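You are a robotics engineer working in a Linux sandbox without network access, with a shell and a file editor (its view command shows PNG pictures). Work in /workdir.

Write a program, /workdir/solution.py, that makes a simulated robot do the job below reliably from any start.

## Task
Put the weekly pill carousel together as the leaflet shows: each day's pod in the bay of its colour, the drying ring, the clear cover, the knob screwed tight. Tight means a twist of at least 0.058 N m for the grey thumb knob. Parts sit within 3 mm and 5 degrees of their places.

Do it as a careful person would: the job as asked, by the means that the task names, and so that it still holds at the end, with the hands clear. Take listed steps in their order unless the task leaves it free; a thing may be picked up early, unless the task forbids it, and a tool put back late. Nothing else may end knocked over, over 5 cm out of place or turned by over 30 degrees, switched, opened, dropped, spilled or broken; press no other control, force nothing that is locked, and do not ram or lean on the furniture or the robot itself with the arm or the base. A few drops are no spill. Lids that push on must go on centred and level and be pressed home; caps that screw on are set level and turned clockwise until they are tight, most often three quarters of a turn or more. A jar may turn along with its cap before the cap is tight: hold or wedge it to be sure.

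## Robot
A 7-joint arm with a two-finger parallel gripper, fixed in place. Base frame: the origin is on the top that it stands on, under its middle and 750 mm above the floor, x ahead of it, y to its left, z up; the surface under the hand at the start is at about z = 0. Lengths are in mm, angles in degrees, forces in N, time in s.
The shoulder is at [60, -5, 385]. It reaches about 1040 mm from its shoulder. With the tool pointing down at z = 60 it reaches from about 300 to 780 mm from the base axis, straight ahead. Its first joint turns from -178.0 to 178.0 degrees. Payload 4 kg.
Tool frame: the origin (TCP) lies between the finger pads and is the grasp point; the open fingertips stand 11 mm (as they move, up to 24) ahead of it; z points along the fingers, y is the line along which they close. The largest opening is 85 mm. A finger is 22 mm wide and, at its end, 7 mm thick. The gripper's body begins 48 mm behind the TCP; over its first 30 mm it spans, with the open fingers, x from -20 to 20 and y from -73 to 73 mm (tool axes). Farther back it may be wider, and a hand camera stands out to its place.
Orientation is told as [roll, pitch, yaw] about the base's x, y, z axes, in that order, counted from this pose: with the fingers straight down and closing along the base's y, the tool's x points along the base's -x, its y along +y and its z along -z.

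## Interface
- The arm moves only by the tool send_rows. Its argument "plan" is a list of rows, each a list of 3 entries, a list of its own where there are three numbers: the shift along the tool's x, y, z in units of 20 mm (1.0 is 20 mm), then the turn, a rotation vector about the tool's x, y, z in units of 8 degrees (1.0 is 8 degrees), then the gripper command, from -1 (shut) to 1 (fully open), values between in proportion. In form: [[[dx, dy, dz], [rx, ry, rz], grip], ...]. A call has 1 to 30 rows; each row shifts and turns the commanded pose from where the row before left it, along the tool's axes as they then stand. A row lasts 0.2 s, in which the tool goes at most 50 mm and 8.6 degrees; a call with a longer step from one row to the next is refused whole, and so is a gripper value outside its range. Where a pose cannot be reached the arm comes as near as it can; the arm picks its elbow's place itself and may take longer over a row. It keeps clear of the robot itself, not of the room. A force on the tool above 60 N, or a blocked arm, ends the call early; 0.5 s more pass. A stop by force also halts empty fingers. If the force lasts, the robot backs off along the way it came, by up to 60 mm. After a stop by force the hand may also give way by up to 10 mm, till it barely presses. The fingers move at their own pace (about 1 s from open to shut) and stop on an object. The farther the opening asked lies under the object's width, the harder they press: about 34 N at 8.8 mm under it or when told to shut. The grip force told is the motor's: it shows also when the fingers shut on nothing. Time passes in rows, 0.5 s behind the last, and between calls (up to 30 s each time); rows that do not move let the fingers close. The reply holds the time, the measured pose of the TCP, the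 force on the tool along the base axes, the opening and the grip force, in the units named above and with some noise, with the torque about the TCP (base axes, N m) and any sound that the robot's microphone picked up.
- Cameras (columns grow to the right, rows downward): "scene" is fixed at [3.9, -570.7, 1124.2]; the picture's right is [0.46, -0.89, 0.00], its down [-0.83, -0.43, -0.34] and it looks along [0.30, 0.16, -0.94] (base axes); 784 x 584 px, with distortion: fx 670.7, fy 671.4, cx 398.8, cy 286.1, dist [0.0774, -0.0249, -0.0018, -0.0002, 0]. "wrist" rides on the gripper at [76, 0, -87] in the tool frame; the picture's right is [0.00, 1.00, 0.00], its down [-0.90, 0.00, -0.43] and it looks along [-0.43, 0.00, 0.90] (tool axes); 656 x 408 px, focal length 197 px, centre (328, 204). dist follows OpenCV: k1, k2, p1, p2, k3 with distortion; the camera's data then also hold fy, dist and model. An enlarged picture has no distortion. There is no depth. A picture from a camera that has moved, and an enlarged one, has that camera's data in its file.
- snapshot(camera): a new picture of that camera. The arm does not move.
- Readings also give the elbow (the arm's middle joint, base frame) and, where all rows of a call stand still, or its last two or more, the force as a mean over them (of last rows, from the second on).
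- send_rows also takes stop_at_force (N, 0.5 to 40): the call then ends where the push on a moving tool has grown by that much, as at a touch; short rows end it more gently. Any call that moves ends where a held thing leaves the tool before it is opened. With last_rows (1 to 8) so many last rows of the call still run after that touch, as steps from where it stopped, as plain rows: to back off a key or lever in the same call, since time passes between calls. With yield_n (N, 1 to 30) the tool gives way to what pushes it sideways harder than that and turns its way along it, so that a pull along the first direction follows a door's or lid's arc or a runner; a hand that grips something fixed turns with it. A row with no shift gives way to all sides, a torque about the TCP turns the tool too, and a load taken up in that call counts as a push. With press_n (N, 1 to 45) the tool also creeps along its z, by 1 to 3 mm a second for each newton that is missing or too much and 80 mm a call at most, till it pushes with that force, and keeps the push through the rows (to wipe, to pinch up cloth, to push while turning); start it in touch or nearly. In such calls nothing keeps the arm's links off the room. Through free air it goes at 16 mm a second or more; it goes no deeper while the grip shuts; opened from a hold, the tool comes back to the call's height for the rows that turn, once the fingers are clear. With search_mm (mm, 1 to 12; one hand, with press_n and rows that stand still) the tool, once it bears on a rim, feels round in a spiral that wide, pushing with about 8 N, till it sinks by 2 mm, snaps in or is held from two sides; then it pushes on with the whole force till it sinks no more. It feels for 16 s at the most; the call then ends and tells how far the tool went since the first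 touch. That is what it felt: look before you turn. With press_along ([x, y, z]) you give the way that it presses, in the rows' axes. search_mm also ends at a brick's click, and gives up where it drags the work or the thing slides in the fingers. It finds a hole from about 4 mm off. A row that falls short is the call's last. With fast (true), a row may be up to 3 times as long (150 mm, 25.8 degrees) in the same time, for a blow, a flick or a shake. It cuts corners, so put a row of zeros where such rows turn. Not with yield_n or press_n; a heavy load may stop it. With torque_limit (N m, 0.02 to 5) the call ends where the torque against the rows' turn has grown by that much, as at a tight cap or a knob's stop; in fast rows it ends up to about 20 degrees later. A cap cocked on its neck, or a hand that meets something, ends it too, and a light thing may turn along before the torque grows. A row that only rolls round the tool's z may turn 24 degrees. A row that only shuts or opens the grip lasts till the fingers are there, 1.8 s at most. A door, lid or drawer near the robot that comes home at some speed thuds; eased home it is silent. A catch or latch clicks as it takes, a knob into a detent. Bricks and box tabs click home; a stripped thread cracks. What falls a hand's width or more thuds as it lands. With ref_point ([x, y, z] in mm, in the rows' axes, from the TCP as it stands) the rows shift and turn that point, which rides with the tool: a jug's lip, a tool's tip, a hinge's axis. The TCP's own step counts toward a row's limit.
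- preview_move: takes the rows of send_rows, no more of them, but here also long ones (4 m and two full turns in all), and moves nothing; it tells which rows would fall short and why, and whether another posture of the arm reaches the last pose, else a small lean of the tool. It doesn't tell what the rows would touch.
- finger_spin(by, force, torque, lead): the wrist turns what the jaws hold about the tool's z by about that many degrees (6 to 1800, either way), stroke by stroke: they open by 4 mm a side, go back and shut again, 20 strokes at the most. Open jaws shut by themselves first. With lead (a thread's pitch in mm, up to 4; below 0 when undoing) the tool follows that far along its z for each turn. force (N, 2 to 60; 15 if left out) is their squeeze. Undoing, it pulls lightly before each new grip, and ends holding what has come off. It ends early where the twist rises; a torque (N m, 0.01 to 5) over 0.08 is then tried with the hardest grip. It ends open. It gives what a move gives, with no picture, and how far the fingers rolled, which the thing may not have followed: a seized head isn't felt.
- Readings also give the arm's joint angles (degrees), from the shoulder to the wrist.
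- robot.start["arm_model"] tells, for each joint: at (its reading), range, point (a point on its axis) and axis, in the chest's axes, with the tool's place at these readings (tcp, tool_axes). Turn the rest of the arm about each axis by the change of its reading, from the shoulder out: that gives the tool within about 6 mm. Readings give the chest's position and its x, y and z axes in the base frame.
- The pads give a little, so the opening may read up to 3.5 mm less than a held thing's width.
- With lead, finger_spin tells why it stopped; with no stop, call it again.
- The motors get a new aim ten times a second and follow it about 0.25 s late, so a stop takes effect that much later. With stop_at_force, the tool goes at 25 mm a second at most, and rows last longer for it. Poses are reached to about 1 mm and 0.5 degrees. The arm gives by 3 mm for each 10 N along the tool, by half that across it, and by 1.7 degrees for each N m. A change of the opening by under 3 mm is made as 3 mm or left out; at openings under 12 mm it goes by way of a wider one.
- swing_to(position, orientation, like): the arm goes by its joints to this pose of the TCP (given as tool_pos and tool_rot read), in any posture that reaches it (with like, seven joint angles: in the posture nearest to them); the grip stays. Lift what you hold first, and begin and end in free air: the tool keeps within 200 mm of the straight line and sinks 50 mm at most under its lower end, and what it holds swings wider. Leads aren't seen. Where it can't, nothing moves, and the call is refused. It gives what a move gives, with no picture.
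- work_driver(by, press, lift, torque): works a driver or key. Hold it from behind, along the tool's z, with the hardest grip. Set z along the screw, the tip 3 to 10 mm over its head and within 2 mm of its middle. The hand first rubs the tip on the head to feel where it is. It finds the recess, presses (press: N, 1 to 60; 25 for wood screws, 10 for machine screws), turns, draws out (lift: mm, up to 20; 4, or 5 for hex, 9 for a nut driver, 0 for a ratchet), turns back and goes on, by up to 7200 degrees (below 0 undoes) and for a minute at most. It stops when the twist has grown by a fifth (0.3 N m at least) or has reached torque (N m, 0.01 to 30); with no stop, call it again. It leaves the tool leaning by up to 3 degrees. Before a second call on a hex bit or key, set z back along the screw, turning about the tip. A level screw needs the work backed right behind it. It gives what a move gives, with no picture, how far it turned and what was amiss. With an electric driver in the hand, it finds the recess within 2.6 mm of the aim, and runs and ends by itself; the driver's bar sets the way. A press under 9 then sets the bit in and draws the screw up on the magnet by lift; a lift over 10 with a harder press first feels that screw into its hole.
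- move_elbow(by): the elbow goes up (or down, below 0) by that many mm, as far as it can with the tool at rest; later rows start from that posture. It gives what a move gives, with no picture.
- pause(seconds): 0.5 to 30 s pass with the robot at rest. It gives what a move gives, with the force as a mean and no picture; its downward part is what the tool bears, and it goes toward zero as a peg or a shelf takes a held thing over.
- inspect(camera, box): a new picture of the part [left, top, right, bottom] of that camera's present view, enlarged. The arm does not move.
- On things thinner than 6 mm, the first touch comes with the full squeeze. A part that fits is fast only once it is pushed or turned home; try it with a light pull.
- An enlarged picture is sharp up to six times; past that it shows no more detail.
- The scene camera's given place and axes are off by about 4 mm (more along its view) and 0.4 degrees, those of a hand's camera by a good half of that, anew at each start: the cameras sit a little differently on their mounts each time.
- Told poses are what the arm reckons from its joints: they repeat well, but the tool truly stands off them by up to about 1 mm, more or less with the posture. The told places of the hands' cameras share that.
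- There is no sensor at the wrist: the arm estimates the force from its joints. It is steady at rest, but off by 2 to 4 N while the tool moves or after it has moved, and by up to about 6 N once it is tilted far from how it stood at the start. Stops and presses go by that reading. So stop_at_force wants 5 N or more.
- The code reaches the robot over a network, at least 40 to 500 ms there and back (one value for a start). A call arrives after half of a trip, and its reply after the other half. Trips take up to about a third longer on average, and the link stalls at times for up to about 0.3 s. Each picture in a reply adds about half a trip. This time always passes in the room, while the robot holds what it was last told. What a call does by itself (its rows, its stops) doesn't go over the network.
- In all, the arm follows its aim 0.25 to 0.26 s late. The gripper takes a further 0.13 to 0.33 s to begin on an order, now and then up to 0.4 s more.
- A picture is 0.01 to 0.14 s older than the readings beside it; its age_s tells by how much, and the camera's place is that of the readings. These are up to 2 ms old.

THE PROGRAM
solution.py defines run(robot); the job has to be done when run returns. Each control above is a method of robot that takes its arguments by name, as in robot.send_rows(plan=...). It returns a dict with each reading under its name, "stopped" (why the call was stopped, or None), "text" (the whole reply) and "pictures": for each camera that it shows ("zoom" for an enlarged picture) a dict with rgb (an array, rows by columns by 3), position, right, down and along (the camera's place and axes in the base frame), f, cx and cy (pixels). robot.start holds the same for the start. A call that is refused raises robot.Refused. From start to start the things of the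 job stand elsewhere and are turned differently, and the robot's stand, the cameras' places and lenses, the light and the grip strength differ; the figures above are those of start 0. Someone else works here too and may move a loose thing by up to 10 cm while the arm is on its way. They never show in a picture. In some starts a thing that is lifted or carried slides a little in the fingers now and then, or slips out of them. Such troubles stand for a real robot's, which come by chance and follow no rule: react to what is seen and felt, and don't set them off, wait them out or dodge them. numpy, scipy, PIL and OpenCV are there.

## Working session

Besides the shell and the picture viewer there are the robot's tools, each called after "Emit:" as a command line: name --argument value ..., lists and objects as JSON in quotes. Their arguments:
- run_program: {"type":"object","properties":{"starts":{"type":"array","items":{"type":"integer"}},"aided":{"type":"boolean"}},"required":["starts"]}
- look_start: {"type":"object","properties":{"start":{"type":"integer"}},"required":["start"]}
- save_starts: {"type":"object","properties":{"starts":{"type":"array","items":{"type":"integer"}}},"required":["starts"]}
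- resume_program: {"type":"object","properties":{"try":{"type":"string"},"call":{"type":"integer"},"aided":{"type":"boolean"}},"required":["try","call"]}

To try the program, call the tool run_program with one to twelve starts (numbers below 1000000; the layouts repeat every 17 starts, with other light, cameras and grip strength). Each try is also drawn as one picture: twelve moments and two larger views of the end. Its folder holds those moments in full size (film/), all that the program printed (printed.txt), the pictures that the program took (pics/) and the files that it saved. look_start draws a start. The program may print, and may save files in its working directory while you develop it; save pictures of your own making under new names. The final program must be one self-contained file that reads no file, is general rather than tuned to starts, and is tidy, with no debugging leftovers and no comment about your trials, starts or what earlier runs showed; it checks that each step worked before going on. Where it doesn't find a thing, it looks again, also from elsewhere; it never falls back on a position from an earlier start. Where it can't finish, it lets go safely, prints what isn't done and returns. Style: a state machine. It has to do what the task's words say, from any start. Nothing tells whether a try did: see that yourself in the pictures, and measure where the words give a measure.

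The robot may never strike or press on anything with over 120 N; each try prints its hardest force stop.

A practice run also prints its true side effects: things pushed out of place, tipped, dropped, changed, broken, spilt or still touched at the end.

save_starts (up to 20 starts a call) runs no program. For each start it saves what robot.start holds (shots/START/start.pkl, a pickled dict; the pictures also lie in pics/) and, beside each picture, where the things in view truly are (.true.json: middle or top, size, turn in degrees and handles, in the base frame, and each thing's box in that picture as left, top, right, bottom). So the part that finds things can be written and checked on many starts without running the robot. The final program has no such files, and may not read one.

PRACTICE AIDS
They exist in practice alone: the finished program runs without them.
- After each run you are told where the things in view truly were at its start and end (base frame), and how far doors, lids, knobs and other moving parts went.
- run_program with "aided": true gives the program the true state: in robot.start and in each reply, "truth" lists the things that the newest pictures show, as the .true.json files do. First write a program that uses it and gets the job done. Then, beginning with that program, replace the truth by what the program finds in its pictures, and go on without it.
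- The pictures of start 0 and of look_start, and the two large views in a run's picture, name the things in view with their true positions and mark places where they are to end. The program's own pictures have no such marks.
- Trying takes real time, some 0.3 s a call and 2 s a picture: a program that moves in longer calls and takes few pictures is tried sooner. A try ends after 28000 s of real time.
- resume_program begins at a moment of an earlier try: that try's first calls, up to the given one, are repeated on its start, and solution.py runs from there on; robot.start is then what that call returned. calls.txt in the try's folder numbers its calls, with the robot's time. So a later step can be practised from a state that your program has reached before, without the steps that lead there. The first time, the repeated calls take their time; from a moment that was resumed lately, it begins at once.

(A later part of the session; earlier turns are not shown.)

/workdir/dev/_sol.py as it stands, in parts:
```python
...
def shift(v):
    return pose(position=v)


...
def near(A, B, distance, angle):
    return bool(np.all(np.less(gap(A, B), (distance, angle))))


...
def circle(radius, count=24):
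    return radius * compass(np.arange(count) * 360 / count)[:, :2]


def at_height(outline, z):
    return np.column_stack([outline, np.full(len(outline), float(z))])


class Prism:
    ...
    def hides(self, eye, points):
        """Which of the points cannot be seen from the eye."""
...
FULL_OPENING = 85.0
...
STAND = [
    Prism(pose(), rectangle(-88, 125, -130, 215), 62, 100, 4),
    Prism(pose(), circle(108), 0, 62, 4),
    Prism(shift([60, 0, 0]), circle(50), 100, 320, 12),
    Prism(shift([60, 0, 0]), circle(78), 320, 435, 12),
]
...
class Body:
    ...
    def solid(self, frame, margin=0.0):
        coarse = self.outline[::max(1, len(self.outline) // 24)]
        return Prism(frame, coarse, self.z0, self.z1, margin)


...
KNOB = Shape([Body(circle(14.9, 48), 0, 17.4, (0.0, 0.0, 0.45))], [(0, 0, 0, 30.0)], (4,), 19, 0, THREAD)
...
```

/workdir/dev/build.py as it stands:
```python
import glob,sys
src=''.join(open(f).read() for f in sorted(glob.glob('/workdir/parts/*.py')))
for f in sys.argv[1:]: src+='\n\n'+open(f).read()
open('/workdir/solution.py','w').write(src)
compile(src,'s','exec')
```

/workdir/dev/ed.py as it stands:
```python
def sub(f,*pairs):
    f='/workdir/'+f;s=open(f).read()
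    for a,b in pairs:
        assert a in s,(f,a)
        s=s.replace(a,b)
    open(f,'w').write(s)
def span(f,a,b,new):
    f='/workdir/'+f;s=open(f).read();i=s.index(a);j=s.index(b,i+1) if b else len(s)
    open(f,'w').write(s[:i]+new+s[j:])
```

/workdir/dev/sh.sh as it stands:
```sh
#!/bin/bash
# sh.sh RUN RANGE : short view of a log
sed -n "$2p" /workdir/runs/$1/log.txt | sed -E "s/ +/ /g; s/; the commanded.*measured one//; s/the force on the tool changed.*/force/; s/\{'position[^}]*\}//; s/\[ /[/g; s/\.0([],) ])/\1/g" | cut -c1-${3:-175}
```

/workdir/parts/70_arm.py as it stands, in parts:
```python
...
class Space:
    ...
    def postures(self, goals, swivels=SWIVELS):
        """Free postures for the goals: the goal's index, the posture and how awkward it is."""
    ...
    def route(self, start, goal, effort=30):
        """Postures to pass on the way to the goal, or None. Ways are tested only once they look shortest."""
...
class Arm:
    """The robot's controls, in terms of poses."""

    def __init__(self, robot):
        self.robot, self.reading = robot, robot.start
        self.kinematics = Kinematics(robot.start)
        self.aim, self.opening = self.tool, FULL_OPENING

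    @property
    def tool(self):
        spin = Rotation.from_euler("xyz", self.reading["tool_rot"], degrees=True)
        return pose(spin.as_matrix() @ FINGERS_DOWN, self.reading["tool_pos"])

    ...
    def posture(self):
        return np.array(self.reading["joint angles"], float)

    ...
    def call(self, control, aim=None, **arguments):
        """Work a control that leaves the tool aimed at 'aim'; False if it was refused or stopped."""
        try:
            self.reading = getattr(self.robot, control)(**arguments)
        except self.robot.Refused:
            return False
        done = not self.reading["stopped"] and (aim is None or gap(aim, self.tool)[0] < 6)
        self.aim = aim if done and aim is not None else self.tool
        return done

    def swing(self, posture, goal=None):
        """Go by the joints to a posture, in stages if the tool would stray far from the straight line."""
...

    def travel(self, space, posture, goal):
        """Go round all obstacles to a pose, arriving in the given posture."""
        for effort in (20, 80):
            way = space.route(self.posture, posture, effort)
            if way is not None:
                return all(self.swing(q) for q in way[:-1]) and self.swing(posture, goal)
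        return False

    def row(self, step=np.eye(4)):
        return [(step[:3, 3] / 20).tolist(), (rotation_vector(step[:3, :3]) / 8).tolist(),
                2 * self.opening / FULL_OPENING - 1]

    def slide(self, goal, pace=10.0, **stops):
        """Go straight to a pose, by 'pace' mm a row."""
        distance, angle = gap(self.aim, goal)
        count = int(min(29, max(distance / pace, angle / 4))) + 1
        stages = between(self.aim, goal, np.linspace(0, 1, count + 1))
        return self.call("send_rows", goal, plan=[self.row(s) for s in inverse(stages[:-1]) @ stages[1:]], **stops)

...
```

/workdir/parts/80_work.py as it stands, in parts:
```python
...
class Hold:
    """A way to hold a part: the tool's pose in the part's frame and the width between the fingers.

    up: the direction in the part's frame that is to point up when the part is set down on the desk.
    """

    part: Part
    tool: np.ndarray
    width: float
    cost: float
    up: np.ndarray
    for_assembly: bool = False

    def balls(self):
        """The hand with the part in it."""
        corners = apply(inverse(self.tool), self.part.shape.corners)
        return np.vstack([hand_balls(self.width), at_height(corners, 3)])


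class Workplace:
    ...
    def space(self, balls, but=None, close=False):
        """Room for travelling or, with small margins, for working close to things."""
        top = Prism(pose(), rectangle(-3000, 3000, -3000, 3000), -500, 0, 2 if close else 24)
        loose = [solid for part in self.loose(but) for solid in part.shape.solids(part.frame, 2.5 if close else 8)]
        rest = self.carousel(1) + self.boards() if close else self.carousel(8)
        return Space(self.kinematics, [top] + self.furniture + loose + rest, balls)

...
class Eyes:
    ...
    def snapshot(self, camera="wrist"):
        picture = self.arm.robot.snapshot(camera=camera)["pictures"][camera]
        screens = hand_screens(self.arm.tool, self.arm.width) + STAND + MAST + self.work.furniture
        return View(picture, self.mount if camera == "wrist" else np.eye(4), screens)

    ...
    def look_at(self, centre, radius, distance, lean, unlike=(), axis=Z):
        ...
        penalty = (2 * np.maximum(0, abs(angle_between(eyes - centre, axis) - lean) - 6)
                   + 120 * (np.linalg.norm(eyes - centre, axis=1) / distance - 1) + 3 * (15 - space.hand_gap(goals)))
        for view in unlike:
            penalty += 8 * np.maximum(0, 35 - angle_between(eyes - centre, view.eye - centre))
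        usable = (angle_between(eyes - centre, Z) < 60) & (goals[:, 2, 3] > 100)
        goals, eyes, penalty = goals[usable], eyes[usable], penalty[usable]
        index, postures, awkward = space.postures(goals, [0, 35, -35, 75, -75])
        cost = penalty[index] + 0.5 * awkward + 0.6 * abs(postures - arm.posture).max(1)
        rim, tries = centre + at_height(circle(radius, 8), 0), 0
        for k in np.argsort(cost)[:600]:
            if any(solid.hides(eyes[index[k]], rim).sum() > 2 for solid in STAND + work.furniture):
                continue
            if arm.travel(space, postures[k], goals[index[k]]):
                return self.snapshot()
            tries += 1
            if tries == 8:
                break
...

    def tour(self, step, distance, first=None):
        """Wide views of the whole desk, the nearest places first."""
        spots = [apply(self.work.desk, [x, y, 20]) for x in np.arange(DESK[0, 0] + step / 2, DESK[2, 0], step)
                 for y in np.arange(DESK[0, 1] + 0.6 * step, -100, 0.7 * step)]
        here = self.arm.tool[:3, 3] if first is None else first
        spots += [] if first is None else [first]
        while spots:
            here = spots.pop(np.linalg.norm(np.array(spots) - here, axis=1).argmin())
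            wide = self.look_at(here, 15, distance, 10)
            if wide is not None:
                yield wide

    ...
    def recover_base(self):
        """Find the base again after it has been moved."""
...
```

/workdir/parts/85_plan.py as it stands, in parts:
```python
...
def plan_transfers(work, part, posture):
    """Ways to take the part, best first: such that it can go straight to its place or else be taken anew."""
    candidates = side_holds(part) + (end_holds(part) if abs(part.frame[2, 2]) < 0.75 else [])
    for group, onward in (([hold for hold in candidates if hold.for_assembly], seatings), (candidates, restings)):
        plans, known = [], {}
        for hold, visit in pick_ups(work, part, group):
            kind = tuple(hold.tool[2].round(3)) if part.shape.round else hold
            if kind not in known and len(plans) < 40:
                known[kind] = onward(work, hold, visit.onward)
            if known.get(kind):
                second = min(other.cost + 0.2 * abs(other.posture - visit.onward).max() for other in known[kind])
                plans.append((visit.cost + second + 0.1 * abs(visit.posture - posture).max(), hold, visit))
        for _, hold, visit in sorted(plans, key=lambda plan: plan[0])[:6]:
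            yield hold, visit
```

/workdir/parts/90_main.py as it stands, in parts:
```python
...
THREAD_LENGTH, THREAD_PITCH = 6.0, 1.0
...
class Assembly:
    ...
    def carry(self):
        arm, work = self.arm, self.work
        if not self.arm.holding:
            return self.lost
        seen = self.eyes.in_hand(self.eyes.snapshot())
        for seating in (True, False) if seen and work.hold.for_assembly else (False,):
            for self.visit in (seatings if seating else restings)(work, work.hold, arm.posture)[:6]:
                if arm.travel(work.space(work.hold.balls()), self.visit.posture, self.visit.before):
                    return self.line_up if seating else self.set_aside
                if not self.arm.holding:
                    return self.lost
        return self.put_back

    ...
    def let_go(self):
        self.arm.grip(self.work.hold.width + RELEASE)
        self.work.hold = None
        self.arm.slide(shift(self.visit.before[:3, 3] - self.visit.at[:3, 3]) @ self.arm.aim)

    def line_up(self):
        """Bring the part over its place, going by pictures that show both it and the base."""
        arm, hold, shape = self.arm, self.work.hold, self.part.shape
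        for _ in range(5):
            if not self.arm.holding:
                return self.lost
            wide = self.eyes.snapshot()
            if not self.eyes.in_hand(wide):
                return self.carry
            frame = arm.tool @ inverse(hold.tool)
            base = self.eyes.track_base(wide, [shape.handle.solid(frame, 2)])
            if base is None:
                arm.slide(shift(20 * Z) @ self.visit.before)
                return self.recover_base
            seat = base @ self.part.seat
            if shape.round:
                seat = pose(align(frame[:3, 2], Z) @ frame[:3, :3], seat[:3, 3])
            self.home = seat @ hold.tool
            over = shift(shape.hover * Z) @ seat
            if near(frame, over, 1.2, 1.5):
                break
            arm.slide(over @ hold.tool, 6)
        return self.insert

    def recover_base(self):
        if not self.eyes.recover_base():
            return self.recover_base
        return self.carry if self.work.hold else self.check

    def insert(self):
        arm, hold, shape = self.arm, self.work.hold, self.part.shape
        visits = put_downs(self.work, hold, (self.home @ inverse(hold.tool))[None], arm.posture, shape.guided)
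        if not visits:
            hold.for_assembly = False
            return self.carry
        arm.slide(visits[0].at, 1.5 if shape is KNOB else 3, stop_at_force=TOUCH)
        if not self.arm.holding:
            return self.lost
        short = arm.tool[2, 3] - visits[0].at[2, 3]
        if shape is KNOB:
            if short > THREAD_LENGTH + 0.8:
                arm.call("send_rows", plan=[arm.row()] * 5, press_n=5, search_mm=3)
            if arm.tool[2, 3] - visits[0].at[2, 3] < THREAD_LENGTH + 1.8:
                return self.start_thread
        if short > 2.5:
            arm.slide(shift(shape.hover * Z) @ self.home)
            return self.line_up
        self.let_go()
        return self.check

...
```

```bash
cd /workdir/dev; cat > /tmp/e.py <<'EOF'
from ed import *
span('parts/70_arm.py','    def travel(self','    def row(self','''    def travel(self, space, posture, goal):
        """Go round all obstacles to a pose, arriving in the given posture.

        Postures like those that could not be reached from here are not tried.
        """
        if len(self.dead_ends) >= 12 or any((abs(posture - other) < self.ALIKE).all() for other in self.dead_ends):
            return False
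        ways = (space.route(self.posture, posture, effort) for effort in (20, 80))
        way = next((way for way in ways if way is not None), None)
        if way is not None and all(self.swing(q) for q in way[:-1]) and self.swing(posture, goal):
            return True
        self.dead_ends.append(posture)
        return False

''')
sub('parts/70_arm.py',
('''    """The robot's controls, in terms of poses."""
''','''    """The robot's controls, in terms of poses."""

    ALIKE = np.array([20, 20, 20, 20, 60, 30, 120])
'''),
("""        self.aim, self.opening = self.tool, FULL_OPENING
""","""        self.aim, self.opening, self.dead_ends = self.tool, FULL_OPENING, []
"""),
("""        self.aim = aim if done and aim is not None else self.tool
""","""        self.aim, self.dead_ends = aim if done and aim is not None else self.tool, []
"""))
span('parts/80_work.py',"        rim, tries = centre","    def tour(",'''        rim = centre + at_height(circle(radius, 8), 0)
        for k in np.argsort(cost)[:1500]:
            in_sight = all(solid.hides(eyes[index[k]], rim).sum() <= 2 for solid in STAND + work.furniture)
            if in_sight and arm.travel(space, postures[k], goals[index[k]]):
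                return self.snapshot()
        return None

''')
sub('parts/80_work.py',
("""    up: the direction in the part's frame that is to point up when the part is set down on the desk.
""","""    up: the direction in the part's frame that is to point up when the part is set down on the desk.
    blind: the camera cannot make out the base past the hand and the part.
"""),
("""    for_assembly: bool = False
""","""    for_assembly: bool = False
    blind: bool = False
"""))
sub('parts/85_plan.py',("key=lambda plan: plan[0])[:6]:","key=lambda plan: plan[0]):"))
sub('parts/90_main.py',
("(work, work.hold, arm.posture)[:6]:","(work, work.hold, arm.posture):"),
("""            if base is None:
                arm.slide(shift(20 * Z) @ self.visit.before)
                return self.recover_base
            seat = base @ self.part.seat
""","""            if base is None and not hold.blind:
                arm.slide(shift(20 * Z) @ self.visit.before)
                return self.recover_base
            seat = (self.work.base_frame if base is None else base) @ self.part.seat
"""),
("""        if not self.eyes.recover_base():
            return self.recover_base
        return self.carry if self.work.hold else self.check
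""","""        work, earlier = self.work, self.work.base_frame
        if not self.eyes.recover_base():
            return self.recover_base
        if not work.hold:
            return self.check
        work.hold.blind = near(earlier, work.base_frame, 3, 3)
        return self.carry
"""),
("""        short = arm.tool[2, 3] - visits[0].at[2, 3]
        if shape is KNOB:
            if short > THREAD_LENGTH + 0.8:
                arm.call("send_rows", plan=[arm.row()] * 5, press_n=5, search_mm=3)
            if arm.tool[2, 3] - visits[0].at[2, 3] < THREAD_LENGTH + 1.8:
                return self.start_thread
        if short > 2.5:
            arm.slide(shift(shape.hover * Z) @ self.home)
            return self.line_up
        self.let_go()
""","""        low_enough = visits[0].at[2, 3] + 2.3 + THREAD_LENGTH * (shape is KNOB)
        if shape is KNOB and arm.tool[2, 3] > low_enough:
            arm.call("send_rows", plan=[arm.row()] * 5, press_n=5, search_mm=3)
        if arm.tool[2, 3] > low_enough:
            hold.blind = False
            arm.slide(shift(shape.hover * Z) @ self.home)
            return self.line_up
        if shape is KNOB:
            return self.start_thread
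        self.let_go()
"""))
EOF
python3 - <<'EOF'
import sys; sys.path.insert(0,'/workdir/dev'); exec(open('/tmp/e.py').read())
EOF
cd ..; python3 dev/lg.py 021_start107 021_start108 021_start111 021_start112 021_start115 021_start116 021_start117 021_start118 | grep -v ": m a([^)]*) g c l i k $" | grep -v "FIND_DESK\|STAND_CLEAR\|stop_at_force': 8.0} pos\[[^]]*, 10[345]" | cut -c1-190
```

```text
== 021_start107
   L12 examine [353.7 371.2 25. ] -> Saturday's pod c[353.3 372.6 33.3] yaw122 tilt14.6 ERR[ 2.3 2.6 11.3] tyaw123.0 ttilt17 0.70 q0.70/1 pic19
   L36 REFUSED swing_to it found no way there; nothing moved
   L37 TRAVEL FAILED to [449.2 358.6 153.4] [ 55.1 75.7 0. 35.6 22.9 107.1 31.4]
   L38 REFUSED swing_to it found no way there; nothing moved
   L39 TRAVEL FAILED to [449.2 358.6 153.4] [ 60.5 76.1 20.6 36.2 6.2 105.4 38.4]
   L89 in_hand True c[508.6 296.6 132. ] yaw-80 tilt0.0 ERR[0.6 0.6 2. ] tyaw-80.0 ttilt1 hold[ 0.3 -1.4 40.7] 1.0 q0.99/1 pic88
L244 508s cpu77 #391 the knob: m a(t0,c9) g c l i  s s s s T  k 
== 021_start108
   L41 measure True c[ 119. -608.7 16.5] yaw99 tilt0.6 ERR[ 0. 1.3 -0.5] tyaw99.0 ttilt0 q0.71/1 pic47
L23 71s cpu27 #45 Wednesday': m a(t30,c37) g c SET_ASIDE m a(t0,c0) g c l i k 
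   L194 in_hand True c[319.4 -27.9 74.1] yaw165 tilt0.9 ERR[-0.6 -0.9 -1.9] tyaw165.0 ttilt0 hold[-0.7 -9.2 39.6] 30.3 q0.96/1 pic186
L182 383s cpu68 #300 Thursday's: m a(t30,c40) g c SET_ASIDE m a(t0,c10) g c l i k 
L269 555s cpu94 #437 the knob: m a(t44,c71) g c SET_ASIDE m a(t0,c14) g c l i  s s s s T  k 
== 021_start111
   L206 REFUSED swing_to it found no way there; nothing moved
   L207 TRAVEL FAILED to [497.5 354.7 141.2] [ 38. 58. -0.1 133. 1.5 -70.2 0.5]
   L210 base None q0.16/2 pic202 true[508.0, 364.0]10.0
   L217 base None q0.56/2 pic209 true[508.0, 364.0]10.0
   L224 base (array([508. , 364.1, 0.2]), 9.7) q0.68/2 pic216 true[508.0, 364.0]10.0
L194 425s cpu70 #316 the drying: m a(t57,c77) g c l RECOVER_BASE c l RECOVER_BASE c l i k 
L258 564s cpu87 #416 the knob: m a(t0,c10) g c l i  s s s T  k 
== 021_start112
L47 120s cpu33 #83 Tuesday's : m a(t30,c39) g c SET_ASIDE m a(t0,c8) g c l i k 
   L174 in_hand True c[571.3 375.3 132. ] yaw36 tilt0.2 ERR[-0.7 0.3 2. ] tyaw35.0 ttilt0 hold[ 0.2 -4.8 43.1] 15.2 q0.84/2 pic170
L257 523s cpu84 #419 the knob: m a(t0,c10) g c l i  s s s T  k 
== 021_start115
L47 111s cpu31 #78 Tuesday's : m a(t30,c36) g c l i c SET_ASIDE m a(t0,c1) g c l i k 
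L263 537s cpu83 #422 the knob: m a(t15,c29) g c SET_ASIDE m a(t0,c5) g c l i  s s s s T  k 
== 021_start116
   L14 examine [384.4 148.6 25. ] -> Saturday's pod c[393.8 130.1 22.8] yaw145 tilt1.7 ERR[-2.2 9.1 5.8] tyaw144.0 ttilt0 0.80 q0.80/1 pic21
   L81 in_hand True c[345.1 524.9 65.1] yaw-76 tilt3.0 ERR[ 0.1 0.9 -1.9] tyaw-76.0 ttilt0 hold[22.6 -1. 35.2] 17.4 q1.00/1 pic89
L70 200s cpu43 #129 Monday's p: m a(t15,c26) g c SET_ASIDE m a(t0,c20) g c l i k 
   L194 #325 send_rows {'stop_at_force': 8.0} pos[13.6, 549.1, 31.0] F[-0.6, 0.4, 2.7] M[-0.28, -0.24, -0.03] w53.3 STOP stopped in row 28: the force on the tool changed by as much as was as
L181 442s cpu81 #304 Thursday's: m a(t30,c52) g c SET_ASIDE m a(t15,c44) g c l i k 
L269 651s cpu115 #446 the knob: m a(t15,c24) g c SET_ASIDE m a(t0,c10) g c l i  s s s s T  k 
== 021_start117
L151 359s cpu54 #251 Friday's p: m a(t30,c39) g c SET_ASIDE m a(t15,c21) g c l i k 
L191 456s cpu64 #316 Thursday's: m a(t30,c37) g c SET_ASIDE m a(t0,c32) g c l i k 
L277 667s cpu87 #454 the knob: m a(t0,c10) g c l i  s s s T  k 
== 021_start118
   L5 base None q0.31/4 pic10 true[411.0, -465.0]-104.0
   L6 base None q0.33/4 pic12 true[411.0, -465.0]-104.0
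   L7 base None q0.30/4 pic14 true[411.0, -465.0]-104.0
   L8 base None q0.39/4 pic16 true[411.0, -465.0]-104.0
   L9 calibrate False [0. 0. 0.] [0. 0. 0.]/10 white[100. 100. 100.]
L250 584s cpu84 #426 the knob: m a(t0,c7) g c l i  s s s s T  k 
```

```bash
cd /workdir; python3 dev/build.py dev/x_log.py; python3 dev/lint.py; cat > dev/odd.sh <<'EOF'
#!/bin/bash
cd /workdir; python3 dev/lg.py $(ls runs | grep ^$1) | grep -v ": m a([^)]*) g c \(SET_ASIDE m a([^)]*) g c \)\?l i \( s s s\( s\)\? T  \)\?k $" | grep -v "FIND_DESK FIND_BASE FIND_PARTS $\|STAND_CLEAR\|stop_at_force': 8.0} pos\[[^]]*, 10[2345]" | cut -c1-${2:-190}
EOF
chmod +x dev/odd.sh
```

```text
unused globals set()
unused attrs {'SWIVELS'}
long [538, 1283, 1419, 1743] lines 1963
```

Emit:
run_program --starts '[138,126,130,120,127,131,119]' --aided true

```text
start 138: the program ran to its end; ended at 1217 s after 541 calls; force stops 0; side effects: none; picture: runs/022_start138/film.png
truly, at the start (base frame, mm): pill carousel base middle [644.0, -143.0, 40.0], turned -48.0 degrees; monday pod middle [588.0, 39.0, 23.0], turned -127.0 degrees; tuesday pod middle [379.0, 60.0, 26.0], turned -37.0 degrees; wednesday pod middle [511.0, -323.0, 17.0], turned -9.0 degrees; thursday pod middle [459.0, 5.0, 26.0], turned -63.0 degrees; friday pod middle [604.0, 135.0, 17.0], turned 133.0 degrees; saturday pod middle [524.0, -205.0, 17.0], turned 46.0 degrees; sunday pod middle [218.0, -18.0, 17.0], turned 175.0 degrees; drying ring middle [724.0, -317.0, 22.0], turned -169.0 degrees; clear cover middle [761.0, -522.0, 27.0], turned -41.0 degrees; grey thumb knob middle [593.0, -396.0, 9.0], turned 10.0 degrees; upper organiser drawer middle [678.0, 256.0, 67.0], slid to 0.0 (shut 0.0,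 open 130.0); pod board middle [428.0, 46.0, 5.0], turned -45.0 degrees; desk organiser middle [737.0, 201.0, 55.0], turned -45.0 degrees; lower organiser drawer middle [676.0, 255.0, 17.0], slid to 1.5 (shut 0.0, open 130.0); white plastic pouch middle [243.0, 176.0, 6.0]
truly, at the end (base frame, mm): pill carousel base middle [644.0, -142.0, 40.0], turned -49.0 degrees; monday pod middle [606.0, -175.0, 31.0], turned -139.0 degrees; tuesday pod middle [595.0, -133.0, 31.0], turned 170.0 degrees; wednesday pod middle [621.0, -98.0, 31.0], turned 118.0 degrees; thursday pod middle [663.0, -97.0, 31.0], turned 67.0 degrees; friday pod middle [692.0, -128.0, 31.0], turned 16.0 degrees; saturday pod middle [684.0, -171.0, 31.0], turned -36.0 degrees; sunday pod middle [646.0, -192.0, 31.0], turned -87.0 degrees; drying ring middle [645.0, -141.0, 37.0], turned -165.0 degrees; clear cover middle [644.0, -142.0, 48.0], turned 13.0 degrees; grey thumb knob middle [644.0, -142.0, 80.0], turned 36.0 degrees; pod board middle [428.0, 46.0, 5.0], turned -45.0 degrees; upper organiser drawer middle [678.0, 256.0, 67.0], slid to 0.0 (shut 0.0, open 130.0); desk organiser middle [737.0, 201.0, 55.0], turned -45.0 degrees; lower organiser drawer middle [676.0, 255.0, 17.0], slid to 1.5 (shut 0.0, open 130.0); carousel leaflet middle [960.0, -72.0, 134.0], turned -45.0 degrees
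truly, parts that move: upper organiser drawer slides from 0 (shut) to 130 (open) mm: 0 at the start, 0 to 0 on the way, 0 at the end; lower organiser drawer slides from 0 (shut) to 130 (open) mm: 1.5 at the start, 1.5 to 1.5 on the way, 1.5 at the end

start 126: the program ran to its end; ended at 888 s after 485 calls; force stops 0; side effects: none; picture: runs/022_start126/film.png
truly, at the start (base frame, mm): pill carousel base middle [634.0, -130.0, 40.0], turned -47.0 degrees; monday pod middle [340.0, -166.0, 17.0], turned -62.0 degrees; tuesday pod middle [568.0, 178.0, 17.0], turned 31.0 degrees; wednesday pod middle [642.0, -300.0, 17.0], turned 135.0 degrees; thursday pod middle [381.0, 11.0, 26.0], turned 60.0 degrees; friday pod middle [463.0, -324.0, 17.0], turned 28.0 degrees; saturday pod middle [413.0, 158.0, 17.0], turned -167.0 degrees; sunday pod middle [545.0, 1.0, 26.0], turned -174.0 degrees; drying ring middle [548.0, -375.0, 12.0], turned 162.0 degrees; clear cover middle [930.0, -397.0, 31.0], turned -161.0 degrees; grey thumb knob middle [594.0, -462.0, 9.0], turned -61.0 degrees; upper organiser drawer middle [678.0, 256.0, 67.0], slid to 0.0 (shut 0.0, open 130.0); clear tape middle [290.0, 128.0, 9.0]; white plastic pouch middle [243.0, 176.0, 6.0]; lower organiser drawer middle [676.0, 255.0, 17.0], slid to 1.5 (shut 0.0, open 130.0); pod board middle [433.0, 5.0, 5.0], turned -45.0 degrees
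truly, at the end (base frame, mm): pill carousel base middle [634.0, -130.0, 40.0], turned -47.0 degrees; monday pod middle [597.0, -164.0, 31.0], turned -137.0 degrees; tuesday pod middle [584.0, -122.0, 31.0], turned 171.0 degrees; wednesday pod middle [610.0, -86.0, 31.0], turned 120.0 degrees; thursday pod middle [653.0, -83.0, 31.0], turned 68.0 degrees; friday pod middle [682.0, -116.0, 31.0], turned 17.0 degrees; saturday pod middle [675.0, -159.0, 31.0], turned -34.0 degrees; sunday pod middle [638.0, -180.0, 31.0], turned -86.0 degrees; drying ring middle [634.0, -130.0, 37.0], turned 172.0 degrees; clear cover middle [635.0, -130.0, 48.0], turned -147.0 degrees; grey thumb knob middle [634.0, -130.0, 80.0], turned -57.0 degrees; upper organiser drawer middle [678.0, 256.0, 67.0], slid to 0.0 (shut 0.0, open 130.0); desk organiser middle [737.0, 201.0, 55.0], turned -45.0 degrees; pod board middle [433.0, 5.0, 5.0], turned -45.0 degrees; lower organiser drawer middle [676.0, 255.0, 17.0], slid to 1.5 (shut 0.0, open 130.0); carousel leaflet middle [966.0, -91.0, 134.0], turned -46.0 degrees
truly, parts that move: upper organiser drawer slides from 0 (shut) to 130 (open) mm: 0 at the start, 0 to 0 on the way, 0 at the end; lower organiser drawer slides from 0 (shut) to 130 (open) mm: 1.5 at the start, 1.5 to 1.5 on the way, 1.5 at the end; binder clip jaw turns from 0 (shut) to 40 (open) degrees: -0 at the start, -0 to -0 on the way, -0 at the end

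start 130: the program ran to its end; ended at 891 s after 488 calls; force stops 0; side effects: none; picture: runs/022_start130/film.png
truly, at the start (base frame, mm): pill carousel base middle [337.0, 118.0, 40.0], turned -90.0 degrees; monday pod middle [511.0, 269.0, 17.0], turned -152.0 degrees; tuesday pod middle [377.0, 477.0, 26.0], turned -70.0 degrees; wednesday pod middle [157.0, 69.0, 17.0], turned 29.0 degrees; thursday pod middle [339.0, 253.0, 17.0], turned 16.0 degrees; friday pod middle [206.0, 205.0, 17.0], turned -4.0 degrees; saturday pod middle [190.0, 324.0, 26.0], turned -159.0 degrees; sunday pod middle [299.0, 448.0, 26.0], turned -144.0 degrees; drying ring middle [164.0, -227.0, 21.0], turned 62.0 degrees; clear cover middle [386.0, -195.0, 31.0], turned -118.0 degrees; grey thumb knob middle [252.0, -353.0, 9.0], turned -28.0 degrees; pod board middle [306.0, 387.0, 5.0], turned -80.0 degrees; clear tape middle [296.0, 536.0, 9.0]; white plastic pouch middle [297.0, 602.0, 6.0]
truly, at the end (base frame, mm): pill carousel base middle [337.0, 118.0, 40.0], turned -90.0 degrees; monday pod middle [288.0, 117.0, 31.0], turned -180.0 degrees; tuesday pod middle [306.0, 157.0, 31.0], turned 130.0 degrees; wednesday pod middle [348.0, 166.0, 31.0], turned 77.0 degrees; thursday pod middle [383.0, 140.0, 31.0], turned 26.0 degrees; friday pod middle [382.0, 97.0, 31.0], turned -26.0 degrees; saturday pod middle [348.0, 70.0, 31.0], turned -77.0 degrees; sunday pod middle [306.0, 79.0, 31.0], turned -128.0 degrees; drying ring middle [336.0, 118.0, 37.0], turned 59.0 degrees; clear cover middle [338.0, 118.0, 48.0], turned -118.0 degrees; grey thumb knob middle [337.0, 118.0, 80.0], turned 44.0 degrees; carousel leaflet middle [618.0,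 -95.0, 134.0], turned -89.0 degrees; cover board middle [307.0, -191.0, 5.0], turned -83.0 degrees; pod board middle [306.0, 387.0, 5.0], turned -80.0 degrees; desk organiser middle [663.0, 270.0, 55.0], turned -90.0 degrees; upper organiser drawer middle [660.0, 352.0, 67.0], slid to 0.0 (shut 0.0, open 130.0)
truly, parts that move: upper organiser drawer slides from 0 (shut) to 130 (open) mm: 0 at the start, 0 to 0 on the way, 0 at the end; lower organiser drawer slides from 0 (shut) to 130 (open) mm: 1.5 at the start, 1.5 to 1.5 on the way, 1.5 at the end

start 120: the program ran to its end; ended at 999 s after 566 calls; force stops 0; side effects: none; picture: runs/022_start120/film.png
truly, at the start (base frame, mm): pill carousel base middle [464.0, 352.0, 40.0], turned 0.0 degrees; monday pod middle [105.0, 386.0, 22.0], turned 179.0 degrees; tuesday pod middle [314.0, 261.0, 26.0], turned 119.0 degrees; wednesday pod middle [563.0, 82.0, 17.0], turned 48.0 degrees; thursday pod middle [109.0, 309.0, 23.0], turned -177.0 degrees; friday pod middle [301.0, 516.0, 17.0], turned -128.0 degrees; saturday pod middle [397.0, 124.0, 17.0], turned 147.0 degrees; sunday pod middle [198.0, 529.0, 17.0], turned 5.0 degrees; drying ring middle [506.0, 175.0, 12.0], turned 146.0 degrees; clear cover middle [805.0, 377.0, 31.0], turned -110.0 degrees; grey thumb knob middle [767.0, 161.0, 18.0], turned 169.0 degrees; pod board middle [220.0, 335.0, 5.0], turned 0.0 degrees; cover board middle [801.0, 307.0, 5.0], turned -16.0 degrees
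truly, at the end (base frame, mm): pill carousel base middle [464.0, 352.0, 40.0], turned 0.0 degrees; monday pod middle [463.0, 302.0, 31.0], turned -91.0 degrees; tuesday pod middle [424.0, 321.0, 31.0], turned -142.0 degrees; wednesday pod middle [415.0, 364.0, 31.0], turned 166.0 degrees; thursday pod middle [442.0, 397.0, 31.0], turned 115.0 degrees; friday pod middle [486.0, 397.0, 31.0], turned 63.0 degrees; saturday pod middle [513.0, 363.0, 31.0], turned 12.0 degrees; sunday pod middle [502.0, 320.0, 31.0], turned -39.0 degrees; drying ring middle [463.0, 352.0, 37.0], turned 149.0 degrees; clear cover middle [464.0, 352.0, 48.0], turned -99.0 degrees; grey thumb knob middle [464.0, 352.0, 80.0], turned -164.0 degrees; upper organiser drawer middle [248.0, 660.0, 67.0], slid to 0.0 (shut 0.0, open 130.0); desk organiser middle [330.0, 663.0, 55.0], turned 0.0 degrees; pod board middle [220.0, 335.0, 5.0], turned 0.0 degrees; lower organiser drawer middle [248.0, 659.0, 17.0], slid to 1.5 (shut 0.0, open 130.0); clear tape middle [64.0, 296.0, 9.0]
truly, parts that move: upper organiser drawer slides from 0 (shut) to 130 (open) mm: 0 at the start, 0 to 0 on the way, 0 at the end; lower organiser drawer slides from 0 (shut) to 130 (open) mm: 1.5 at the start, 1.5 to 1.5 on the way, 1.5 at the end

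start 127: the program ran to its end; ended at 1057 s after 565 calls; force stops 0; side effects: none; picture: runs/022_start127/film.png
truly, at the start (base frame, mm): pill carousel base middle [491.0, 401.0, 40.0], turned -25.0 degrees; monday pod middle [333.0, 507.0, 17.0], turned -17.0 degrees; tuesday pod middle [496.0, 235.0, 17.0], turned -160.0 degrees; wednesday pod middle [501.0, 135.0, 17.0], turned -5.0 degrees; thursday pod middle [357.0, 123.0, 17.0], turned -123.0 degrees; friday pod middle [176.0, 128.0, 17.0], turned 17.0 degrees; saturday pod middle [289.0, 399.0, 26.0], turned -20.0 degrees; sunday pod middle [103.0, 442.0, 22.0], turned -34.0 degrees; drying ring middle [689.0, 30.0, 12.0], turned 162.0 degrees; clear cover middle [750.0, 411.0, 31.0], turned 9.0 degrees; grey thumb knob middle [584.0, 231.0, 9.0], turned -40.0 degrees; upper organiser drawer middle [248.0, 660.0, 67.0], slid to 0.0 (shut 0.0, open 130.0); lower organiser drawer middle [248.0, 659.0, 17.0], slid to 1.5 (shut 0.0, open 130.0); desk organiser middle [330.0, 663.0, 55.0], turned 0.0 degrees; pod board middle [214.0, 348.0, 5.0], turned -4.0 degrees; clear tape middle [64.0, 296.0, 9.0]
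truly, at the end (base frame, mm): pill carousel base middle [491.0, 401.0, 40.0], turned -25.0 degrees; monday pod middle [470.0, 357.0, 31.0], turned -115.0 degrees; tuesday pod middle [443.0, 391.0, 31.0], turned -167.0 degrees; wednesday pod middle [452.0, 433.0, 31.0], turned 142.0 degrees; thursday pod middle [491.0, 451.0, 31.0], turned 90.0 degrees; friday pod middle [530.0, 432.0, 31.0], turned 39.0 degrees; saturday pod middle [540.0, 391.0, 31.0], turned -12.0 degrees; sunday pod middle [514.0, 357.0, 31.0], turned -64.0 degrees; drying ring middle [491.0, 402.0, 37.0], turned -138.0 degrees; clear cover middle [492.0, 402.0, 48.0], turned 24.0 degrees; grey thumb knob middle [491.0, 401.0, 80.0], turned -98.0 degrees; desk organiser middle [330.0, 663.0, 55.0], turned 0.0 degrees; upper organiser drawer middle [248.0, 660.0, 67.0], slid to 0.0 (shut 0.0, open 130.0); lower organiser drawer middle [248.0, 659.0, 17.0], slid to 1.5 (shut 0.0, open 130.0); carousel leaflet middle [680.0, 628.0, 134.0], turned 0.0 degrees; pod board middle [214.0, 348.0, 5.0], turned -4.0 degrees
truly, parts that move: upper organiser drawer slides from 0 (shut) to 130 (open) mm: 0 at the start, 0 to 0 on the way, 0 at the end; lower organiser drawer slides from 0 (shut) to 130 (open) mm: 1.5 at the start, 1.5 to 1.5 on the way, 1.5 at the end; binder clip jaw turns from 0 (shut) to 40 (open) degrees: -0 at the start, -0 to -0 on the way, -0 at the end

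start 131: the program ran to its end; ended at 847 s after 483 calls; force stops 0; side effects: none; picture: runs/022_start131/film.png
truly, at the start (base frame, mm): pill carousel base middle [474.0, 394.0, 40.0], turned 19.0 degrees; monday pod middle [242.0, 515.0, 17.0], turned -49.0 degrees; tuesday pod middle [527.0, 244.0, 17.0], turned -167.0 degrees; wednesday pod middle [646.0, 154.0, 17.0], turned -25.0 degrees; thursday pod middle [99.0, 432.0, 23.0], turned -119.0 degrees; friday pod middle [370.0, 94.0, 17.0], turned 87.0 degrees; saturday pod middle [319.0, 218.0, 26.0], turned -73.0 degrees; sunday pod middle [175.0, 325.0, 26.0], turned -57.0 degrees; drying ring middle [649.0, 360.0, 17.0], turned -100.0 degrees; clear cover middle [901.0, 209.0, 29.0], turned 111.0 degrees; grey thumb knob middle [746.0, 159.0, 18.0], turned -120.0 degrees; pod board middle [224.0, 326.0, 5.0], turned 3.0 degrees; cover board middle [777.0, 291.0, 5.0], turned 5.0 degrees
truly, at the end (base frame, mm): pill carousel base middle [547.0, 410.0, 40.0], turned 19.0 degrees; monday pod middle [563.0, 362.0, 31.0], turned -71.0 degrees; tuesday pod middle [520.0, 368.0, 31.0], turned -123.0 degrees; wednesday pod middle [497.0, 405.0, 31.0], turned -174.0 degrees; thursday pod middle [512.0, 446.0, 31.0], turned 134.0 degrees; friday pod middle [553.0, 460.0, 31.0], turned 84.0 degrees; saturday pod middle [589.0, 437.0, 31.0], turned 31.0 degrees; sunday pod middle [594.0, 393.0, 31.0], turned -21.0 degrees; drying ring middle [546.0, 411.0, 37.0], turned -142.0 degrees; clear cover middle [547.0, 410.0, 48.0], turned 130.0 degrees; grey thumb knob middle [547.0, 410.0, 80.0], turned -84.0 degrees; desk organiser middle [330.0, 663.0, 55.0], turned 0.0 degrees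; upper organiser drawer middle [248.0, 660.0, 67.0], slid to 0.0 (shut 0.0, open 130.0); pod board middle [224.0, 326.0, 5.0], turned 3.0 degrees; lower organiser drawer middle [248.0, 659.0, 17.0], slid to 1.5 (shut 0.0, open 130.0); carousel leaflet middle [687.0, 620.0, 134.0], turned -1.0 degrees
truly, parts that move: upper organiser drawer slides from 0 (shut) to 130 (open) mm: 0 at the start, 0 to 0 on the way, 0 at the end; lower organiser drawer slides from 0 (shut) to 130 (open) mm: 1.5 at the start, 1.5 to 1.5 on the way, 1.5 at the end; binder clip jaw turns from 0 (shut) to 40 (open) degrees: -0 at the start, -0 to -0 on the way, -0 at the end

start 119: the program ran to its end; ended at 1018 s after 497 calls; force stops 0; side effects: none; picture: runs/022_start119/film.png
truly, at the start (base frame, mm): pill carousel base middle [394.0, -383.0, 40.0], turned -90.0 degrees; monday pod middle [251.0, -367.0, 17.0], turned 64.0 degrees; tuesday pod middle [252.0, -190.0, 26.0], turned 177.0 degrees; wednesday pod middle [204.0, -718.0, 26.0], turned 35.0 degrees; thursday pod middle [348.0, -185.0, 26.0], turned 18.0 degrees; friday pod middle [518.0, -204.0, 17.0], turned 27.0 degrees; saturday pod middle [131.0, -244.0, 17.0], turned 118.0 degrees; sunday pod middle [426.0, -55.0, 26.0], turned 161.0 degrees; drying ring middle [181.0, -397.0, 12.0], turned -102.0 degrees; clear cover middle [376.0, -753.0, 31.0], turned 114.0 degrees; grey thumb knob middle [200.0, -801.0, 15.0], turned -29.0 degrees
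truly, at the end (base frame, mm): pill carousel base middle [395.0, -383.0, 40.0], turned -90.0 degrees; monday pod middle [345.0, -383.0, 31.0], turned 179.0 degrees; tuesday pod middle [364.0, -343.0, 31.0], turned 129.0 degrees; wednesday pod middle [406.0, -335.0, 31.0], turned 77.0 degrees; thursday pod middle [440.0, -362.0, 31.0], turned 25.0 degrees; friday pod middle [440.0, -404.0, 31.0], turned -26.0 degrees; saturday pod middle [406.0, -431.0, 31.0], turned -78.0 degrees; sunday pod middle [364.0, -421.0, 31.0], turned -129.0 degrees; drying ring middle [395.0, -382.0, 37.0], turned -55.0 degrees; clear cover middle [394.0, -383.0, 48.0], turned 131.0 degrees; grey thumb knob middle [395.0, -383.0, 80.0], turned -1.0 degrees; pod board middle [335.0, -120.0, 5.0], turned -90.0 degrees; upper organiser drawer middle [660.0, -148.0, 67.0], slid to 0.0 (shut 0.0, open 130.0); desk organiser middle [663.0, -230.0, 55.0], turned -90.0 degrees; lower organiser drawer middle [659.0, -148.0, 17.0], slid to 1.5 (shut 0.0, open 130.0); clear tape middle [296.0, 36.0, 9.0]
truly, parts that move: upper organiser drawer slides from 0 (shut) to 130 (open) mm: 0 at the start, 0 to 0 on the way, 0 at the end; lower organiser drawer slides from 0 (shut) to 130 (open) mm: 1.5 at the start, 1.5 to 1.5 on the way, 1.5 at the end; binder clip jaw turns from 0 (shut) to 40 (open) degrees: -0 at the start, -0 to -0 on the way, -0 at the end
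```

```bash
cd /workdir; dev/odd.sh 022
```

```text
== 022_start119
   L34 REFUSED swing_to it found no way there; nothing moved
   L35 TRAVEL FAILED to [ 399.9 -332.5 159. ] [-27.4 39. 34.7 116. 112.3 -35.3 -80.8]
   L47 #73 send_rows {'stop_at_force': 8.0} pos[402.2, -332.9, 60.8] F[0.2, 0.3, 1.7] M[0.0, 0.16, -0.08] w45.6 STOP stopped in row 15: the force on the tool changed by as much as was asked;
L22 68s cpu18 #39 Wednesday': m a(t15,c22) g c l i l i k 
   L139 #219 swing_to {'position': [412.9156586335755, -429.9814297876585, 153.4514285576331]} pos[198.0, -303.0, 84.1] F[-0.3, -1.0, -1.6] M[-0.1, 0.17, -0.09] w42.4 STOP the held thing lef
   L140 TRAVEL FAILED to [ 412.9 -430. 153.5] [-38.7 61.4 -0.6 59.8 23.4 79.1 42.8]
L127 331s cpu42 #200 Saturday's: m a(t30,c41) g c LOST m FIND_AGAIN m a(t15,c24) g c l i k 
   L281 #442 send_rows {'stop_at_force': 8.0} pos[116.2, -600.0, 27.8] F[0.0, 1.3, 2.8] M[0.26, 0.28, 0.17] w29.5 STOP stopped in row 28: the force on the tool changed by as much as was aske
== 022_start120
   L15 examine [115.9 301.8 25. ] -> Thursday's pod c[117.5 309.3 28.6] yaw-171 tilt17.8 ERR[8.5 0.3 5.6] tyaw-177.0 ttilt19 0.81 q0.81/1 pic23
   L155 REFUSED swing_to it found no way there; nothing moved
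   L156 TRAVEL FAILED to [478.7 398.7 153.8] [56.9 51.1 -3.8 85.8 45.7 50.1 62.7]
   L157 REFUSED swing_to it found no way there; nothing moved
   L158 TRAVEL FAILED to [478.7 398.7 153.8] [71.5 52.1 21.5 86.5 20.5 41.6 80.7]
   L159 REFUSED swing_to it found no way there; nothing moved
   L160 TRAVEL FAILED to [478.7 398.7 153.8] [ 57. 51.1 -3.8 85.9 -134.3 -50. -117.4]
   L161 #253 swing_to {'position': [460.18552815934584, 358.5752817540987, 176.02473015787956]} pos[335.1, 326.3, 116.5] F[2.1, 0.9, 0.8] M[0.06, 0.23, -0.18] w42.9 STOP the held thing left 
   L162 TRAVEL FAILED to [478.7 398.7 153.8] [ 44.3 54.5 -26.5 85.2 63.2 61.6 52.7]
L143 302s cpu45 #230 Friday's p: m a(t30,c38) g c LOST m FIND_AGAIN m a(t90,c65) g c SET_ASIDE m a(t150,c35) g c SET_ASIDE m a(t90,c6) g c LOST m FIND_AGAIN m a(t90,c5) g c SET_ASIDE m a(t0,
== 022_start126
   L16 examine [ 567.4 -345.7 25. ] -> the drying ring c[ 552.5 -363. 21.1] yaw2 tilt5.8 ERR[ 4.5 12. 9.1] tyaw162.0 ttilt0 0.81 q1.00/4 pic23
   L189 confirm False q0.10/1 pic184
L184 442s cpu61 #302 Thursday's: m a(t15,c23) m a(t0,c19) g c l i k 
== 022_start127
   L123 confirm False q0.16/1 pic123
L118 284s cpu40 #193 Saturday's: m a(t0,c0) m a(t0,c0) g c l i k 
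   L200 #324 send_rows {} pos[357.0, 123.1, 93.7] F[2.1, -1.3, -0.6] M[0.43, 0.16, -0.1] w43.2 STOP stopped in row 9: the held thing left the tool; the commanded pose is now the measured one
   L219 #349 send_rows {'stop_at_force': 8.0} pos[454.9, 59.7, 43.2] F[1.6, 0.7, 2.6] M[0.05, 0.19, 0.06] w45.7 STOP stopped in row 28: the force on the tool changed by as much as was asked;
L190 455s cpu67 #308 Thursday's: m a(t0,c27) g c LOST m FIND_AGAIN m a(t0,c39) g c SET_ASIDE m a(t15,c24) g c l i k 
   L256 #408 swing_to {'position': [491.8274196952163, 400.91235527809613, 151.16457686213482]} pos[678.3, 89.8, 93.5] F[-0.2, 2.9, 2.0] M[-0.05, -0.09, -0.03] w28.1 STOP the held thing left
   L257 TRAVEL FAILED to [491.8 400.9 151.2] [ 42.7 52.3 -0.1 72.8 0. 55. -68.2]
L244 595s cpu93 #389 the drying: m a(t0,c3) g c LOST m FIND_AGAIN m a(t0,c3) g c l i k 
   L296 #469 send_rows {} pos[745.7, 409.6, 103.4] F[0.6, -0.8, 1.5] M[0.28, 0.13, 0.05] w28.4 STOP stopped in row 7: the held thing left the tool; the commanded pose is now the measured one
L286 677s cpu105 #451 the cover: m a(t15,c20) g c LOST m FIND_AGAIN m a(t15,c20) g c l i k 
== 022_start130
   L103 #174 send_rows {'stop_at_force': 8.0} pos[286.7, 127.2, 58.9] F[1.4, -0.7, 1.2] M[0.33, 0.1, -0.05] w45.6 STOP stopped in row 14: the force on the tool changed by as much as was aske
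   L207 TRAVEL FAILED to [ 48.7 -259.5 102.1] [-112.7 43. 0. 127.3 -32. 32.7 152.9]
   L208 TRAVEL FAILED to [ 50.6 -221.1 110.4] [-115.1 40.7 0.1 133.9 -33.9 29.3 128. ]
   L209 TRAVEL FAILED to [ 90.7 -236.7 119.3] [-107. 39. 0.1 133.8 -38.9 30.2 124.4]
   L210 TRAVEL FAILED to [ 130.1 -253.8 117.7] [-99.2 39.5 0.1 132.4 -44.3 30.2 91.7]
   L211 TRAVEL FAILED to [ 132.6 -250. 119.5] [-98.8 39.1 0.1 133.1 -45. 30. 122. ]
   L212 TRAVEL FAILED to [ 99.2 -223.6 125.4] [-106.2 37.5 0.1 136.5 -40.9 29.3 95.8]
   L213 TRAVEL FAILED to [ 89.9 -253. 115.7] [-106.3 40.1 0.1 130.9 -37.6 31.6 152.1]
   L214 TRAVEL FAILED to [ 112.9 -217.3 132.5] [-103.8 35.9 0.1 138.1 -43. 29.1 65.4]
   L299 #436 send_rows {'stop_at_force': 8.0} pos[422.4, -4.1, 29.4] F[0.4, 1.1, 0.6] M[0.03, 0.02, 0.11] w29.6 STOP stopped in row 28: the force on the tool changed by as much as was asked;
== 022_start131
   L5 base None q0.24/4 pic10 true[547.0, 411.0]19.0
   L6 base None q0.27/4 pic12 true[547.0, 411.0]19.0
   L7 base None q0.19/4 pic14 true[547.0, 411.0]19.0
   L8 base None q0.18/4 pic16 true[547.0, 411.0]19.0
   L9 calibrate False [0. 0. 0.] [0. 0. 0.]/10 white[100. 100. 100.]
L1 0s cpu0 #0 : FIND_DESK FIND_BASE FIND_BASE FIND_PARTS 
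   L97 #171 send_rows {'stop_at_force': 8.0} pos[560.0, 361.6, 59.4] F[2.7, -0.5, -0.9] M[0.03, 0.26, 0.17] w45.6 STOP stopped in row 15: the force on the tool changed by as much as was aske
== 022_start138
   L80 confirm True q0.56/1 pic92
   L84 measure False c[587.8 39.1 22.8] yaw-127 tilt11.8 ERR[-89.2 16.1 5.8] tyaw-133.0 ttilt0 q0.00/0 pic95
L70 270s cpu40 #136 Monday's p: m a(t0,c5) g m FIND_AGAIN m a(t0,c0) g c l i k 
   L123 #221 swing_to {'position': [419.63916825442175, -183.54298686567395, 244.90780173448223]} pos[417.8, -138.2, 219.9] F[-1.9, -1.6, 0.6] M[0.09, -0.41, 0.03] w41.1 STOP the held thing 
   L124 TRAVEL FAILED to [ 636.5 -192.8 153.3] [ -47.9 51.2 -27.1 112.1 19.4 -16.5 -160.4]
L111 381s cpu52 #201 Sunday's p: m a(t44,c55) g c LOST m FIND_AGAIN m a(t0,c0) g c l i k 
   L222 #373 send_rows {'stop_at_force': 8.0} pos[406.4, -323.4, 44.4] F[-2.5, -0.8, 1.7] M[0.07, -0.57, 0.1] w45.5 STOP stopped in row 28: the force on the tool changed by as much as was as
L201 654s cpu78 #342 Thursday's: m a(t0,c0) g c l i c SET_ASIDE m a(t0,c1) g c l i k 
```

```bash
cd /workdir; dev/sh.sh 022_start120 '147,163' 190; sed -n '247,254p' runs/022_start120/calls.txt; dev/sh.sh 022_start119 '27,52' 190
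```

```text
[311s cpu47 #237] approach Friday's pod w84.8 f0.2
 confirm True q1.00/1 pic146
 hold w46 asmTrue tilt30 open68 cost38 q[48. 59. 2. 82. -42. 51. -54.]
[317s cpu48 #241] grasp Friday's pod w68.1 f0.0
 #242 send_rows {'stop_at_force': 8.0} pos[306.6, 511.5, 39.4] F[-0.9, -0.8, 1.3] M[-0.08, -0.07, -0.26] w68.1 STOP None
 confirm True q1.00/1 pic148
[324s cpu48 #246] carry Friday's pod w45.5 f16.9
 in_hand True c[301.1 516.2 67.4] yaw-128 tilt0.2 ERR[0.1 -0.8 0.4] tyaw-128 ttilt0 hold[-0.8 7.3 39.8] 30.5 q0.97/1 pic150
 REFUSED swing_to it found no way there; nothing moved
 TRAVEL FAILED to [478.7 398.7 153.8] [56.9 51.1 -3.8 85.8 45.7 50.1 62.7]
 REFUSED swing_to it found no way there; nothing moved
 TRAVEL FAILED to [478.7 398.7 153.8] [71.5 52.1 21.5 86.5 20.5 41.6 80.7]
 REFUSED swing_to it found no way there; nothing moved
 TRAVEL FAILED to [478.7 398.7 153.8] [57. 51.1 -3.8 85.9 -134.3 -50. -117.4]
 #253 swing_to  pos[335.1, 326.3, 116.5] F[2.1, 0.9, 0.8] M[0.06, 0.23, -0.18] w42.9 STOP the held thing left the tool
 TRAVEL FAILED to [478.7 398.7 153.8] [44.3 54.5 -26.5 85.2 63.2 61.6 52.7]
[332s cpu48 #253] lost Friday's pod w42.9 f0.0
247 324.4 s snapshot
248 324.6 s inspect
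249 327.5 s swing_to
250 332.0 s swing_to
251 333.6 s send_rows
252 335.4 s send_rows
253 337.9 s swing_to
254 338.0 s snapshot
 confirm True q1.00/1 pic35
 hold w46 asmTrue tilt15 open68 cost22 q[-82. 64. 0. 57. -10. 46. 33.]
[88s cpu21 #50] grasp Wednesday's pod w68.4 f0.0
 #51 send_rows {'stop_at_force': 8.0} pos[202, -714.3, 54.7] F[1.5, -0.7, 1.9] M[0.01, 0.29, 0] w68.4 STOP None
 confirm True q1.00/1 pic37
[98s cpu21 #55] carry Wednesday's pod w45.6 f18.5
 in_hand True c[204.1 -718.4 76.9] yaw35 tilt2.3 ERR[0.1 -0.4 0.9] tyaw35 ttilt0 hold[0.3 5.3 45. ] 17.6 q0.85/2 pic39
 REFUSED swing_to it found no way there; nothing moved
 TRAVEL FAILED to [399.9 -332.5 159. ] [-27.4 39. 34.7 116. 112.3 -35.3 -80.8]
[113s cpu22 #60] line_up Wednesday's pod w45.6 f18.3
 in_hand True c[404.3 -334. 131. ] yaw77 tilt1.6 ERR[-0.7 0. 1. ] tyaw77 ttilt2 hold[0.4 3.8 44.8] 15.8 q0.86/2 pic41
 base (array([394. , -382.8, -0.3]), -89.9) q0.99/2 pic42 true[394, -383]-90.0
 in_hand True c[405.7 -334. 74.5] yaw77 tilt0.1 ERR[-0.3 -0. 0.5] tyaw77 ttilt0 hold[0.1 4.4 44.8] 15.7 q0.89/1 pic44
 base (array([394.3, -382.8, -0.2]), -89.9) q0.99/2 pic45 true[394, -383]-90.0
[118s cpu22 #67] insert Wednesday's pod w45.6 f18.3
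 #68 send_rows {'stop_at_force': 8.0} pos[401.4, -332.7, 61.6] F[1, 0.7, 6.2] M[0.01, 0.41, 0] w45.6 STOP None
[125s cpu22 #69] line_up Wednesday's pod w45.6 f18.5
 in_hand True c[405.8 -333.5 74.1] yaw77 tilt1.2 ERR[-0.2 0.5 1.1] tyaw77 ttilt2 hold[0.4 3.9 46.2] 14.5 q0.87/2 pic47
 base (array([394.4, -382.9, -0.2]), -89.9) q1.00/2 pic48 true[394, -383]-90.0
[125s cpu23 #72] insert Wednesday's pod w45.6 f18.5
 #73 send_rows {'stop_at_force': 8.0} pos[402.2, -332.9, 60.8] F[0.2, 0.3, 1.7] M[0, 0.16, -0.08] w45.6 STOP stopped in row 15: force
[136s cpu23 #75] check Wednesday's pod w52 f0.0
 base (array([394. , -382.9, -0.1]), -89.9) q0.95/2 pic50 true[394, -383]-90.0
 base (array([394.3, -383. , 0. ]), -89.9) q1.00/2 pic53 true[394, -383]-90.0
 seated True [0.4 -0.4 0.6] [0.6 -0.7 -0.1] q0.91/1 pic54 [406, -334, 31] 0
[145s cpu24 #84] next_part Wednesday's pod w84.8 f0.0
```

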